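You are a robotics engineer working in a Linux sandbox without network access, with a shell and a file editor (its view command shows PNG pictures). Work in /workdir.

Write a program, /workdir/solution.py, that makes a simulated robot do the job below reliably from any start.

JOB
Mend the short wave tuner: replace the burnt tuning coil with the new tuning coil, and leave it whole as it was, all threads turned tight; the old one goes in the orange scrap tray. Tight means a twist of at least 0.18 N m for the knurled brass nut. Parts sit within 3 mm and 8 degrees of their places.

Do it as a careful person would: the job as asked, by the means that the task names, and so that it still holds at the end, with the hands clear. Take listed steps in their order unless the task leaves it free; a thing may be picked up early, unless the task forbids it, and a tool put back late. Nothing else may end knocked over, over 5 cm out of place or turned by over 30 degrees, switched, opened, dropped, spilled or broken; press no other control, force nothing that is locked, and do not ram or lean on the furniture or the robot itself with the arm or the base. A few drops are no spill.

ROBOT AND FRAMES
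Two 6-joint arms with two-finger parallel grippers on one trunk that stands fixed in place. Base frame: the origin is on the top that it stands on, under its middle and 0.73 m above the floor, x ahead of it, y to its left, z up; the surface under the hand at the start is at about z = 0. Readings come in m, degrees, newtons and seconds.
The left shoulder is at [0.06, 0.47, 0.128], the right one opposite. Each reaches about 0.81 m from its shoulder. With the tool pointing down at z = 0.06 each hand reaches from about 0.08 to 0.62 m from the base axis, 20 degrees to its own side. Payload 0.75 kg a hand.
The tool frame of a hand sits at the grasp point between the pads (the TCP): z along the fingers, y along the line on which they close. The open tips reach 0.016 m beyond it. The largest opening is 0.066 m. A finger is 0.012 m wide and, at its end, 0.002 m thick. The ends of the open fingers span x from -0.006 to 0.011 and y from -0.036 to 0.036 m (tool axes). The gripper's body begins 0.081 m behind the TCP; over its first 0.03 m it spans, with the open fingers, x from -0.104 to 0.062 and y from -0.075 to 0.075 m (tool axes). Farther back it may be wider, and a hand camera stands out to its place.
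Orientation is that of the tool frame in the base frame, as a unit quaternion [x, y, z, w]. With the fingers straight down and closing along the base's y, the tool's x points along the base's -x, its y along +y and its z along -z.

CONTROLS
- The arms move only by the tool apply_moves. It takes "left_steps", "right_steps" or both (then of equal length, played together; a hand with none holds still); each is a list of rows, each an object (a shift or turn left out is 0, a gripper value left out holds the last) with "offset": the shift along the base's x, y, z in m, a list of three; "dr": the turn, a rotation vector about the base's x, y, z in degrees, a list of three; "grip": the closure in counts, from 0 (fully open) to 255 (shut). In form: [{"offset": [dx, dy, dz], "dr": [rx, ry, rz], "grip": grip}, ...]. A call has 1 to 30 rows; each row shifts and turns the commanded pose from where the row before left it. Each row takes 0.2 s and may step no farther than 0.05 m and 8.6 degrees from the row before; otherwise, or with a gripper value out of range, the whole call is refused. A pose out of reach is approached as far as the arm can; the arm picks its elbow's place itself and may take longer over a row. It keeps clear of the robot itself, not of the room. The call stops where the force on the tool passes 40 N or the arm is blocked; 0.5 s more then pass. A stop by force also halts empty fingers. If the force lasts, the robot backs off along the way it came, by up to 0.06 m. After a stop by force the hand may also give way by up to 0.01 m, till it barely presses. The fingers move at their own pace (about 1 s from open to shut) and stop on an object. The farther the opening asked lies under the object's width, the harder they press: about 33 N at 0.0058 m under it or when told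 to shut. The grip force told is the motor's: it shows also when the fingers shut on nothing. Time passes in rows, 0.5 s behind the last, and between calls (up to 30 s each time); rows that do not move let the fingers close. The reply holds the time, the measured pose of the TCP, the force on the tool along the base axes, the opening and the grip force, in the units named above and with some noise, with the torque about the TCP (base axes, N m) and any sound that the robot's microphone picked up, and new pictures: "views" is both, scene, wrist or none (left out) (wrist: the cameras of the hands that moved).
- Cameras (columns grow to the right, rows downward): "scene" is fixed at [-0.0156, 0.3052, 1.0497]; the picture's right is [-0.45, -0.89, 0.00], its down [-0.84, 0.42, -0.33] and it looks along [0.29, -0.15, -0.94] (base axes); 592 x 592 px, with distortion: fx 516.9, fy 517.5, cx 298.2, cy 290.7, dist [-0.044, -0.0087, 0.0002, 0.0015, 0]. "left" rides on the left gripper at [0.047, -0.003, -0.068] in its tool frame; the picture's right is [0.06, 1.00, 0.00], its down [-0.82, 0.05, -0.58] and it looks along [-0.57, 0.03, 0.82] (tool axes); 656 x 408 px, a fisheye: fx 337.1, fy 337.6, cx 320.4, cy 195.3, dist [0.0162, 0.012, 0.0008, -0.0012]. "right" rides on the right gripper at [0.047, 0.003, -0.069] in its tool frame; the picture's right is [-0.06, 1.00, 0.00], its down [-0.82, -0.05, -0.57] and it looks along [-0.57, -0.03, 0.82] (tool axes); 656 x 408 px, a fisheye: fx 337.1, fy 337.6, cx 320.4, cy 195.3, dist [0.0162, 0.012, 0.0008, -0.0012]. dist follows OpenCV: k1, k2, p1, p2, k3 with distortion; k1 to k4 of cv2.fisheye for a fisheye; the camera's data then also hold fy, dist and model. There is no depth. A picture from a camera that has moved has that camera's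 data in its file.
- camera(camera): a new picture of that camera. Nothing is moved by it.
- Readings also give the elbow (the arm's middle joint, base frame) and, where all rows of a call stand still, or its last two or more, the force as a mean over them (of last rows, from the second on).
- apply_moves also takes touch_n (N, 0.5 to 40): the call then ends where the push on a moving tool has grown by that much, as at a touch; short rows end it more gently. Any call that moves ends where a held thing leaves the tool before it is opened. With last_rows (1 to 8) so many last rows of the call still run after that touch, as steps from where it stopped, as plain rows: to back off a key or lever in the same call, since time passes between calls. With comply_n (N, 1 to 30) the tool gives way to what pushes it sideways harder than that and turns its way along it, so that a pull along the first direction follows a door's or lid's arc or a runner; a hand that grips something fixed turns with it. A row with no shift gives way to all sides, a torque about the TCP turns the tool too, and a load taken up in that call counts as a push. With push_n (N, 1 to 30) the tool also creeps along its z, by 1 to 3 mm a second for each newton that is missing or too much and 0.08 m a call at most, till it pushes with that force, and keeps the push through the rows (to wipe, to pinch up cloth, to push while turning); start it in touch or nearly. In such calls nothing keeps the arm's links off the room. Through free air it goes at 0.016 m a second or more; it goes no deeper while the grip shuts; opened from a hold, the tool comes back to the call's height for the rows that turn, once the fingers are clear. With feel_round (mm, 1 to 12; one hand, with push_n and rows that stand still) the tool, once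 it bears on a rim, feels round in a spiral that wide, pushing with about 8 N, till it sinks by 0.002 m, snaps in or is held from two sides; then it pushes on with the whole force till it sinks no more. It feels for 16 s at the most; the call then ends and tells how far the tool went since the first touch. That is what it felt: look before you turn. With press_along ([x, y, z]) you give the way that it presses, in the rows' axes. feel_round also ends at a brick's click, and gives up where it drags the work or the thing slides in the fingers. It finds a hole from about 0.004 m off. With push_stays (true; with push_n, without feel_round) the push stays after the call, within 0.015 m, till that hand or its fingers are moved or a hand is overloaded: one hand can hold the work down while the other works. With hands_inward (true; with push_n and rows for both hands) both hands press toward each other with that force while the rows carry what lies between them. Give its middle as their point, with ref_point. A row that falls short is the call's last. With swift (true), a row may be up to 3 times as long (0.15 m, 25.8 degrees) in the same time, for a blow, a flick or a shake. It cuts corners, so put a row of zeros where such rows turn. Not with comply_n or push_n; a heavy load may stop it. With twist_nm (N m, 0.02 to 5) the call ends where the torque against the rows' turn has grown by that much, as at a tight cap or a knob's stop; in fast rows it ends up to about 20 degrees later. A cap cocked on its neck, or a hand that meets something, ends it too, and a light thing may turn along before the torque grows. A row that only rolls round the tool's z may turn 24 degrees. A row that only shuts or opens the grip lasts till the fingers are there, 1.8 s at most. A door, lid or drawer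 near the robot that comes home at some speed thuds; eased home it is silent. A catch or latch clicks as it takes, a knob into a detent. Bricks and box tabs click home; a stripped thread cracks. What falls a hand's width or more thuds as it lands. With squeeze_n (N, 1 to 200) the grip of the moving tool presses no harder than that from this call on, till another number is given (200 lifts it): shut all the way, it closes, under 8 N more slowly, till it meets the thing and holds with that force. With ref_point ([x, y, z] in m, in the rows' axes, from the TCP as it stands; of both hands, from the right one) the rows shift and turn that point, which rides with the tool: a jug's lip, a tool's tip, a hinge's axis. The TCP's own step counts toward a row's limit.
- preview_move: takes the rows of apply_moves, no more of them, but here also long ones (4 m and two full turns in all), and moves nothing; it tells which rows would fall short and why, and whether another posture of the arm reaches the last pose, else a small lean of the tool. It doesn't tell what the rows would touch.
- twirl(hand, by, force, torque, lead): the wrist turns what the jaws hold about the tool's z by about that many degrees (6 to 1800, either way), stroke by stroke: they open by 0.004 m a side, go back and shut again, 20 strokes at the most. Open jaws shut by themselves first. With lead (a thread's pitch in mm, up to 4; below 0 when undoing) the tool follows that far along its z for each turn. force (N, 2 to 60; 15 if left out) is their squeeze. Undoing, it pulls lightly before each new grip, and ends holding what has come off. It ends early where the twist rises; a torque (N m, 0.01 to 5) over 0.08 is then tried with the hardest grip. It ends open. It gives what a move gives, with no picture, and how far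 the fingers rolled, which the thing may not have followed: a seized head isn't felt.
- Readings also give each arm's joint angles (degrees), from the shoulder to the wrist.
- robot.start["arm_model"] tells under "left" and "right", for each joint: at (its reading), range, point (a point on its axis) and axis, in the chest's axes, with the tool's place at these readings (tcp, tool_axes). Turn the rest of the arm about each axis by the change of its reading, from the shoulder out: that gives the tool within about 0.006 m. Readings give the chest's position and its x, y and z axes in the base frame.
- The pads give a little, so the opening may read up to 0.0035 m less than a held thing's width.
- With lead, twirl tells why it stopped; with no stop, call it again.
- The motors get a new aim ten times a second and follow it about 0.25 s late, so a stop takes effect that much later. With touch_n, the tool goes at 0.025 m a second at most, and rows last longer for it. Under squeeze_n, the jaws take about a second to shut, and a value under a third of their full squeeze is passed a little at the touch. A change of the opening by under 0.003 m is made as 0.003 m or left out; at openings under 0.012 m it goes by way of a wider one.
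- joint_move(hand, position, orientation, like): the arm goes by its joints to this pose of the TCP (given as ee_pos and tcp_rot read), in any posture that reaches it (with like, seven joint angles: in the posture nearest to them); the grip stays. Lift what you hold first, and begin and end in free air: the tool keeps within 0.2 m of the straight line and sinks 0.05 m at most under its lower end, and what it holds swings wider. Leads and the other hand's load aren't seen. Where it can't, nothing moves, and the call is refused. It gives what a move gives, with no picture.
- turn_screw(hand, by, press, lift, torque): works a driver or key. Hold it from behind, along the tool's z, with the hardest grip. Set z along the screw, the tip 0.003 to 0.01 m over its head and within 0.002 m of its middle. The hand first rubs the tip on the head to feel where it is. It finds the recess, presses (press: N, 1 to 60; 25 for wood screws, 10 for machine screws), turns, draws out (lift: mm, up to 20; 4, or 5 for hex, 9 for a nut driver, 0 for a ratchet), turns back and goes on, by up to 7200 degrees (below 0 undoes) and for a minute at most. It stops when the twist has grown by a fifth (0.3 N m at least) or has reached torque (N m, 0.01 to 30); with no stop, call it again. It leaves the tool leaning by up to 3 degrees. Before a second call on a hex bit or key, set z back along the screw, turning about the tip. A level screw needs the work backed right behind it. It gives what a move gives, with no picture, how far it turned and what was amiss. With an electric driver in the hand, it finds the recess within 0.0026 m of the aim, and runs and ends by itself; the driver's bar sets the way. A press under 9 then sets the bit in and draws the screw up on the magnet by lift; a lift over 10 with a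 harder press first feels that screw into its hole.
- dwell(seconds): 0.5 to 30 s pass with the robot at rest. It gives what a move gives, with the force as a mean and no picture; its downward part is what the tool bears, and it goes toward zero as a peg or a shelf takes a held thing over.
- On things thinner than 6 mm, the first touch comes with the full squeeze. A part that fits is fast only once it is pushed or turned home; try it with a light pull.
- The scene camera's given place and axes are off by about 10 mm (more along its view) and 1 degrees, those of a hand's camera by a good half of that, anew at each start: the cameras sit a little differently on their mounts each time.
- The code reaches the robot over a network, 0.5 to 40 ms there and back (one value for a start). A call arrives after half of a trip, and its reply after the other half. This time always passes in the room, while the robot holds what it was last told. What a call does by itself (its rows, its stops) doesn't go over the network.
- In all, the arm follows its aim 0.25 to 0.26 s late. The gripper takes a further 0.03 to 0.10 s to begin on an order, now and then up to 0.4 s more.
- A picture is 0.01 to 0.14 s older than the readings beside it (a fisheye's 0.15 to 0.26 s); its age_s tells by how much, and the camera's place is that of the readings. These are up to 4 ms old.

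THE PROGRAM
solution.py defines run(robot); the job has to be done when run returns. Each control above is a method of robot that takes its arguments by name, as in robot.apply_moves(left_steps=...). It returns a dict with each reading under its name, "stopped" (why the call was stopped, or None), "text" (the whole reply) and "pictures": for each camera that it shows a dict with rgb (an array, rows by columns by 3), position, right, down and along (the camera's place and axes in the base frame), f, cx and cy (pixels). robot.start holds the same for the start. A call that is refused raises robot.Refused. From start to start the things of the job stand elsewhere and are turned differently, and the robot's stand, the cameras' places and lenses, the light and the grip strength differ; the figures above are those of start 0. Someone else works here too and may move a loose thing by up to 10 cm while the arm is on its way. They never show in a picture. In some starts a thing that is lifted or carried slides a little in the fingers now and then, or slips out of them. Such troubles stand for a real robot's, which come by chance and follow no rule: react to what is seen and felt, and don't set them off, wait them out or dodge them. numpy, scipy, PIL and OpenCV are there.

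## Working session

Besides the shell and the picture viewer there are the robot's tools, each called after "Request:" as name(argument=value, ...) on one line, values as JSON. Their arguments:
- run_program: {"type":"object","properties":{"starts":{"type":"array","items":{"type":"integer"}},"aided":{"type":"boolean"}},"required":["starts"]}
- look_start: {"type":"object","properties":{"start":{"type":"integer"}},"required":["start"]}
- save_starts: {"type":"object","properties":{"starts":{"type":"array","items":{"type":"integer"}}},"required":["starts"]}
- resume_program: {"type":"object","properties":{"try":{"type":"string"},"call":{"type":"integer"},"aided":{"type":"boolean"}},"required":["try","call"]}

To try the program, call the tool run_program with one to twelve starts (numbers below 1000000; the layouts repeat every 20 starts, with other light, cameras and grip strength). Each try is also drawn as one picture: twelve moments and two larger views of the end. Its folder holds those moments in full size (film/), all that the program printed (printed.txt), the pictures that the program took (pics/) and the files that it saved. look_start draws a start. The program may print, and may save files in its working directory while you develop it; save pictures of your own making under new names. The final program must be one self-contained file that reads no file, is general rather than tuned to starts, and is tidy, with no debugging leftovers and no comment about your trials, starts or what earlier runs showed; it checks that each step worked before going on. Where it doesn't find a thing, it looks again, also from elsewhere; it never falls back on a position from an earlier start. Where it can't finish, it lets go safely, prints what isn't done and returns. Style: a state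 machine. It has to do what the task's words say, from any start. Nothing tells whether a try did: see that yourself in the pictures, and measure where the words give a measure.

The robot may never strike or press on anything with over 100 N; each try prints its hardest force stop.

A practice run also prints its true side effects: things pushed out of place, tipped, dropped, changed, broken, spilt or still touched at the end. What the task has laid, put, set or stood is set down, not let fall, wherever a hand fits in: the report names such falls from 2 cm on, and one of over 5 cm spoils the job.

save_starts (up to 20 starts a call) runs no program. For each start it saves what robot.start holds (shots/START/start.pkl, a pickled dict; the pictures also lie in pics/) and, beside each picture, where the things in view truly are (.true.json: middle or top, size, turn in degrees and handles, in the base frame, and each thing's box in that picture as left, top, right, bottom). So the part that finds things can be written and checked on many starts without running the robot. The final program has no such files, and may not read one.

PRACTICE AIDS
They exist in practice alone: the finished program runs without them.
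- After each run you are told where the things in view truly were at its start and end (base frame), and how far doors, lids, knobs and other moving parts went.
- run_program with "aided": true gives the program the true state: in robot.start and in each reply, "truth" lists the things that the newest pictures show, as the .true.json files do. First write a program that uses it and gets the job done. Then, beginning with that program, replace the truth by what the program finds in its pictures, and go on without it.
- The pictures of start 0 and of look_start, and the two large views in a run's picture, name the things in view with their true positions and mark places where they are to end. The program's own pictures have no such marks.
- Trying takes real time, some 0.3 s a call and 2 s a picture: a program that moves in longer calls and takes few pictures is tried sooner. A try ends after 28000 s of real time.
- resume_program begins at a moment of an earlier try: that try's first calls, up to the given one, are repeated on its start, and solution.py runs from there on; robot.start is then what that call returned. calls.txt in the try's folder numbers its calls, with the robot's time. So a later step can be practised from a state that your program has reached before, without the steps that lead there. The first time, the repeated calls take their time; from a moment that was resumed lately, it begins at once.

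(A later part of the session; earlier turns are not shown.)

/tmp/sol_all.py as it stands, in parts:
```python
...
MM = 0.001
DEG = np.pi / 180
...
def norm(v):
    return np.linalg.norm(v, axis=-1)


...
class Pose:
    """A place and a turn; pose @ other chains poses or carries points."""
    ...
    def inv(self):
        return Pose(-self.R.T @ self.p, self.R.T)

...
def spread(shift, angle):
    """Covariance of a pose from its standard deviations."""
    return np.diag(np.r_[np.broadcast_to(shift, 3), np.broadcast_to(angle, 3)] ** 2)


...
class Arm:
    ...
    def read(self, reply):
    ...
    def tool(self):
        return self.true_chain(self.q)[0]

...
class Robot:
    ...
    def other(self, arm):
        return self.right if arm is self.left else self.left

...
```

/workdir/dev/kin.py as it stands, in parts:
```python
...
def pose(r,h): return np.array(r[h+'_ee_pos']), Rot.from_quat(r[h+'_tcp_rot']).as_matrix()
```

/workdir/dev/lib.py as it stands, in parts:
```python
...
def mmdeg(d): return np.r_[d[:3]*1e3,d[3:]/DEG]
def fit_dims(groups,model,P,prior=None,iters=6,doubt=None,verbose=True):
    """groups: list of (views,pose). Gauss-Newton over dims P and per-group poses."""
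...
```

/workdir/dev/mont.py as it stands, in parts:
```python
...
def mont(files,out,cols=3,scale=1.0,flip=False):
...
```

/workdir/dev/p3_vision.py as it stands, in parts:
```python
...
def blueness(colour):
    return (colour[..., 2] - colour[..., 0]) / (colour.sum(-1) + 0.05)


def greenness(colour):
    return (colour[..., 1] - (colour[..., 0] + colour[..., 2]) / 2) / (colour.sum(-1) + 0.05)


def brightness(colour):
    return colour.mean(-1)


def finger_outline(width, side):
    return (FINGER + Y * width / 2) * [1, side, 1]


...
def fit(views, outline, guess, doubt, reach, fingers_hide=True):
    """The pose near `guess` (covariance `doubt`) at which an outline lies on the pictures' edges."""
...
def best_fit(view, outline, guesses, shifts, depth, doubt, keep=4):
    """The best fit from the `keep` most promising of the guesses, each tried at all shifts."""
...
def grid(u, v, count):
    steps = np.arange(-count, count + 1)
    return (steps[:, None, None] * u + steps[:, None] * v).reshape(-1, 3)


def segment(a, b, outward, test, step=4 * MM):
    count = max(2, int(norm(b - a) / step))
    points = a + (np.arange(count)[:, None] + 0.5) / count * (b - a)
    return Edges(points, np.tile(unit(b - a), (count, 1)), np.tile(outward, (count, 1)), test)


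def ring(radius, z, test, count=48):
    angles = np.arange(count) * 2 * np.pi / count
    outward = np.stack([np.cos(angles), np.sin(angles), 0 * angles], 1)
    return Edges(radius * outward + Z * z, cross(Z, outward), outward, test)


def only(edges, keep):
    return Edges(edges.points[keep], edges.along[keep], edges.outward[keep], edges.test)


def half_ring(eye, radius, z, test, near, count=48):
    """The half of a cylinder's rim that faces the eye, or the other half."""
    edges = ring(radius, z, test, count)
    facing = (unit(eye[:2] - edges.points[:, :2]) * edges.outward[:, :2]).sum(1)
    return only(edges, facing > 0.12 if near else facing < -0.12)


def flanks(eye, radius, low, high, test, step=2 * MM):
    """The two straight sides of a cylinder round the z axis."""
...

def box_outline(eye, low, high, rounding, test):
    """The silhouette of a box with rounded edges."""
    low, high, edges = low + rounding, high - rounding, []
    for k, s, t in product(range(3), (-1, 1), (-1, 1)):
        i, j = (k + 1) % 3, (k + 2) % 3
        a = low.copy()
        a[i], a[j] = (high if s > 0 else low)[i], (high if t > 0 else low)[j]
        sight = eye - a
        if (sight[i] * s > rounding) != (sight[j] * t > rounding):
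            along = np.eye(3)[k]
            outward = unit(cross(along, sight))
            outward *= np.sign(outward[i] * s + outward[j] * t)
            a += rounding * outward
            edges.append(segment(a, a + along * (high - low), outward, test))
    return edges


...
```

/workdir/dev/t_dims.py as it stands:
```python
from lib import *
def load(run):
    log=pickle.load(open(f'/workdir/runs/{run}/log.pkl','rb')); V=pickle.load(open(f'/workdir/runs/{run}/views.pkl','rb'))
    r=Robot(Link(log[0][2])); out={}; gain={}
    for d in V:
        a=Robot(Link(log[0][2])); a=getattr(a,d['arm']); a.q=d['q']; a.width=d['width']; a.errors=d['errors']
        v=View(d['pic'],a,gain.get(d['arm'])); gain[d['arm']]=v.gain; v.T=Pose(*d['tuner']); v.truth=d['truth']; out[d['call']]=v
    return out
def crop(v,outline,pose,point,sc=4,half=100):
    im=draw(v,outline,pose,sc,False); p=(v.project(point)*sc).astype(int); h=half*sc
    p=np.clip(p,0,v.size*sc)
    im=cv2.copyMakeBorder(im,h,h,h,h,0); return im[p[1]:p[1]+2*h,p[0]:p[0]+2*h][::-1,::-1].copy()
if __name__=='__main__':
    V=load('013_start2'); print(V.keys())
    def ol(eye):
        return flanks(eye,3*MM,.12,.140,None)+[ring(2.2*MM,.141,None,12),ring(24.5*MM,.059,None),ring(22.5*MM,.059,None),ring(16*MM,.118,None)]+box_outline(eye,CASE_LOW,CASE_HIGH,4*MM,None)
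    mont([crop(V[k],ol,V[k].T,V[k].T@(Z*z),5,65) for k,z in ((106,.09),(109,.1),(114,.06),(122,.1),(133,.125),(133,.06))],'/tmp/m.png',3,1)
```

View /tmp/m.png

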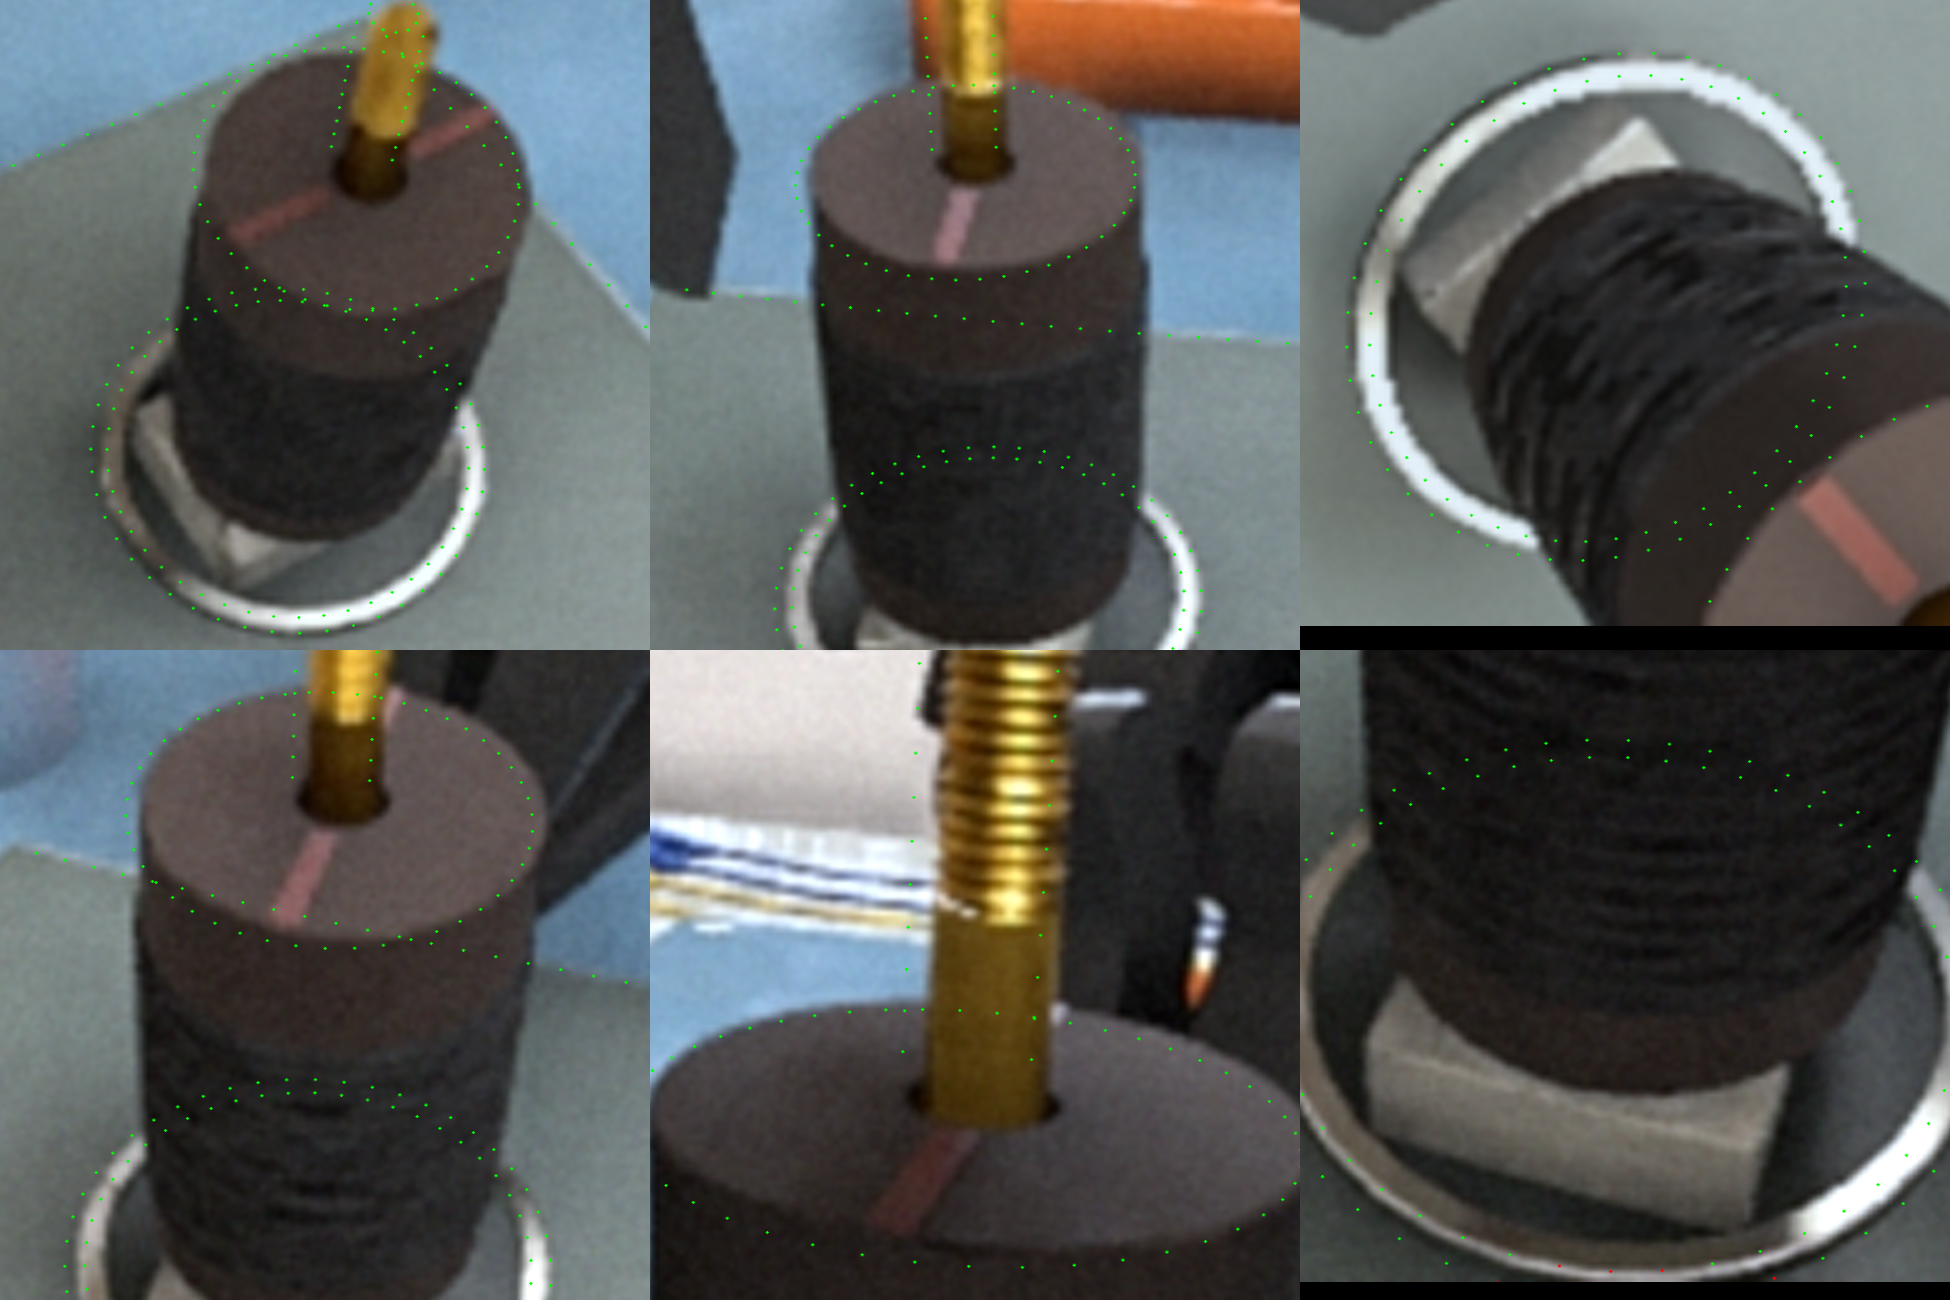

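```bash
cd /workdir/dev; cp p4_things.py old_p4.txt; cat > p4_things.py <<'E'
# ---------------------------------------------------------------- the things

# The tuner's frame has its origin under the rod, at the height of the base frame.
BOARD_TOP, TRAY_FLOOR, SOCKET_TOP = 0.010, 0.014, 0.066
DECK, ROD_TOP, ROD_RADIUS = 0.056, 0.141, 3 * MM
CASE = np.array([[-0.06, -0.055, 0.016], [0.06, 0.135, DECK]])
CAPACITOR = np.array([[-0.025, 0.08, DECK], [0.035, 0.12, 0.094]])
TRAY = np.array([[-0.05, -0.065, BOARD_TOP], [0.05, 0.065, 0.04]])
BLOCK = np.array([[-0.022, -0.022, BOARD_TOP], [0.022, 0.022, 0.02]])


def is_board(colour):
    return blueness(colour) > 0.1


def is_case(colour):
    return (np.abs(blueness(colour) - 0.03) < 0.045) & (np.abs(brightness(colour) - 0.45) < 0.22)


def is_brass(colour):
    return (blueness(colour) < -0.15) & (greenness(colour) > 0.022)


def is_orange(colour):
    return (blueness(colour) < -0.22) & (greenness(colour) < -0.01)


def is_wood(colour):
    return (np.abs(blueness(colour) + 0.18) < 0.09) & (np.abs(greenness(colour) - 0.005) < 0.022)


def is_pale(colour):
    return (np.abs(blueness(colour)) < 0.075) & (brightness(colour) > 0.5)


def is_burnt(colour):
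    return (brightness(colour) < 0.33 + 0.2 * (blueness(colour) < -0.03)) & (np.abs(blueness(colour) + 0.06) < 0.11)


def is_metal(colour):
    return (np.abs(blueness(colour) - 0.02) < 0.09) & (brightness(colour) > 0.33)


def ends(colour):
    """The test for an edge at which a colour ends."""
    return lambda inside, outside: colour(inside) & ~colour(outside)


def meets(colour, other):
    return lambda inside, outside: colour(inside) & other(outside)


def pale_edge(inside, outside):
    return is_pale(inside) & (norm(inside - outside) > 0.16)


def hole_edge(inside, outside):
    return (brightness(outside) < 0.7 * brightness(inside)) | (is_pale(inside) & is_brass(outside))


def finger_edge(inside, outside):
    return (brightness(inside) < 0.33) & (brightness(outside) > brightness(inside) + 0.12)


def fingers(width):
    def outline(eye):
        edges = []
        for side in (1, -1):
            corners = finger_outline(width, side)
            for a, b in zip(corners, corners[1:]):
                edges.append(segment(a + 0.07 * (b - a), b - 0.07 * (b - a), a + b - 2 * corners.mean(0),
                                     finger_edge, 1.5 * MM))
        return edges
    return outline


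def hole(eye, radius):
    """The rim of a bore in a top face."""
    rim = ring(radius, 0.0, hole_edge, 20)
    return [rim._replace(outward=-rim.outward)] if eye[2] > 0.25 * norm(eye) else []


def nut_outline(eye):
    return cylinder_outline(eye, NUT.radius, -NUT.height, 0, ends(is_brass))


def can_outline(eye):
    edges = cylinder_outline(eye, CAN.radius, -CAN.height, 0, meets(is_metal, is_board), 5 * MM)
    if eye[2] > 0.15 * norm(eye):
        edges = [ring(CAN.radius, 0, pale_edge, 64)] + edges[1:]
    return edges + hole(eye, 3.6 * MM)


def new_coil_outline(eye):
    first, last, joint = -12 * MM, -44 * MM, meets(is_pale, is_orange)
    edges = [edge if edge.outward[:, 2].any() or not len(edge.points) or edge.points[:, 2].std() < MM
             else only(edge, (edge.points[:, 2] > first) | (edge.points[:, 2] < last))
             for edge in cylinder_outline(eye, NEW.radius, -NEW.height, 0, pale_edge)]
    return (edges + flanks(eye, NEW.radius + 0.3 * MM, last, first, ends(is_orange)) + hole(eye, 3.7 * MM)
            + [seam(eye, NEW.radius, first, -Z, joint), seam(eye, NEW.radius, last, Z, joint)])


def burnt_coil_outline(eye):
    return cylinder_outline(eye, BURNT.radius, -BURNT.height, 0, ends(is_burnt))


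def tray_outline(eye):
    return box_outline(eye, *TRAY, 4 * MM, ends(is_orange))


def block_outline(eye):
    return box_outline(eye, *BLOCK, 1 * MM, ends(is_wood))


def rod_outline(eye, low):
    """The rod from its tip down to `low`."""
    test, shoulder = ends(is_brass), ROD_TOP - 1 * MM
    return flanks(eye, ROD_RADIUS, low, shoulder, test, 1.5 * MM) + [half_ring(eye, 2.2 * MM, ROD_TOP, test, False, 20)]


def case_outline(eye):
    return box_outline(eye, *CASE, 4 * MM, meets(is_case, is_board))


class Part:
    """A round part; its frame lies in the middle of its top face, with z out of that face."""

    def __init__(self, name, radius, height, top, colour, outline):
        self.name, self.radius, self.height, self.colour, self.outline = name, radius, height, colour, outline
        self.home = Pose(Z * top)


NUT = Part("nut", 12.55 * MM, 13 * MM, ROD_TOP, is_brass, nut_outline)
CAN = Part("can", 26.05 * MM, 72 * MM, 0.128, is_pale, can_outline)
NEW = Part("new coil", 16 * MM, 52 * MM, 0.118, is_orange, new_coil_outline)
BURNT = Part("burnt coil", 16 * MM, 52 * MM, 0.118, is_burnt, burnt_coil_outline)


E
python3 - <<'E'
s=open('p3_vision.py').read()
s=s.replace('''def box_outline(''','''def seam(eye, radius, z, outward, test):
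    """The visible half of a circle on a cylinder's side."""
    edges = half_ring(eye, radius, z, test, True)
    return edges._replace(outward=np.tile(outward, (len(edges.points), 1)))


def cylinder_outline(eye, radius, low, high, test, step=2 * MM):
    """The silhouette of a cylinder round the z axis: its top end, its bottom end and its sides."""
    rims = [half_ring(eye, radius, z, test, False) if (eye[2] - z) * way > 0 else seam(eye, radius, z, way * Z, test)
            for z, way in ((high, 1), (low, -1))]
    return rims + flanks(eye, radius, low, high, test, step)


def box_outline(''')
open('p3_vision.py','w').write(s)
E
cat > t_dims2.py <<'E'
from t_dims import *
V=load('013_start2')
def mod(P):
    def ol(eye):
        t=ends(is_brass)
        return flanks(eye,P[0],.130,.1395,t,1*MM)+flanks(eye,P[6],.1205,.1265,t,1*MM)+[half_ring(eye,P[1],P[2],t,False,20)]+cylinder_outline(eye,16*MM,.066,.118,ends(is_burnt))+case_outline(eye)+[ring(P[3],P[4],lambda i,o:brightness(i)>brightness(o)+.15)]
    return ol
P,poses=fit_dims([([V[k]],V[k].T) for k in (106,109,122,133,136)],mod,np.array([3,2.2,141,24,58.5,0,3])*MM,iters=8,doubt=spread(2*MM,.3*DEG))
mont([crop(V[k],mod(P),p,p@(Z*z),6,50) for k,z,p in zip((106,109,122,133,136),(.125,.125,.125,.135,.135),poses)],'/tmp/m.png',3,1)
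def mod2(P):
    def ol(eye):
        r=ring(P[0],0,hole_edge,20)
        return [ring(CAN.radius,0,pale_edge,64),r._replace(outward=-r.outward)]
    return ol
G=[]
for k in (85,88):
    v=V[k]; f=fit([v],can_outline,v.T@CAN.home,spread(2*MM,1*DEG),12); print(f.found,f.share,mmdeg(f.pose-v.T@CAN.home)); G.append(([v],f.pose))
inhand=V[88].tool.inv()@f.pose
v=V[92]; f=fit([v],can_outline,v.tool@inhand,spread(2*MM,3*DEG),12); print(f.found,f.share,mmdeg(f.pose-v.tool@inhand)); G.append(([v],f.pose))
v=V[99]; f=best_fit(v,can_outline,[Pose(V[99].T@np.array([.11,-.13,.082]))],grid(X*3*MM,Y*3*MM,5),3*MM,spread(3*MM,1*DEG)); print(f.found,f.share,f.pose.p); G.append(([v],f.pose))
P,poses=fit_dims(G[2:],mod2,np.array([3.6])*MM,iters=5)
mont([crop(g[0][0],can_outline,g[1],g[1].p,3,150) for g in G],'/tmp/m2.png',2,1)
E
python3 t_dims2.py
```

```text
[  2.9    1.67 141.1   23.6   59.14   0.     2.8 ] 0.32 2.65
[  2.82   1.86 141.1   23.54  59.18   0.     2.84] 0.47 1.14
[  2.83   1.86 141.16  23.59  58.96   0.     2.9 ] 0.51 0.93
[  2.84   1.87 141.16  23.63  58.8    0.     2.92] 0.53 0.83
[  2.86   1.85 141.19  23.67  58.67   0.     2.93] 0.53 0.73
[  2.87   1.84 141.19  23.69  58.61   0.     2.94] 0.54 0.68
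[  2.88   1.83 141.19  23.71  58.55   0.     2.95] 0.54 0.67
[  2.88   1.83 141.2   23.72  58.51   0.     2.95] 0.54 0.67
66 0.584070796460177 [-0.54 -0.34  0.5  -0.19  0.04 -0.  ]
51 0.5930232558139535 [-1.1   0.28  0.38 -0.09  0.02 -0.  ]
67 0.788235294117647 [-0.3  -0.49  0.24  0.03  0.11 -0.  ]
70 0.958904109589041 [ 0.45 -0.17  0.08]
[3.66] 0.95 0.14
[3.66] 0.94 0.12
[3.66] 0.95 0.11
[3.66] 0.95 0.1
[3.66] 0.95 0.1
```

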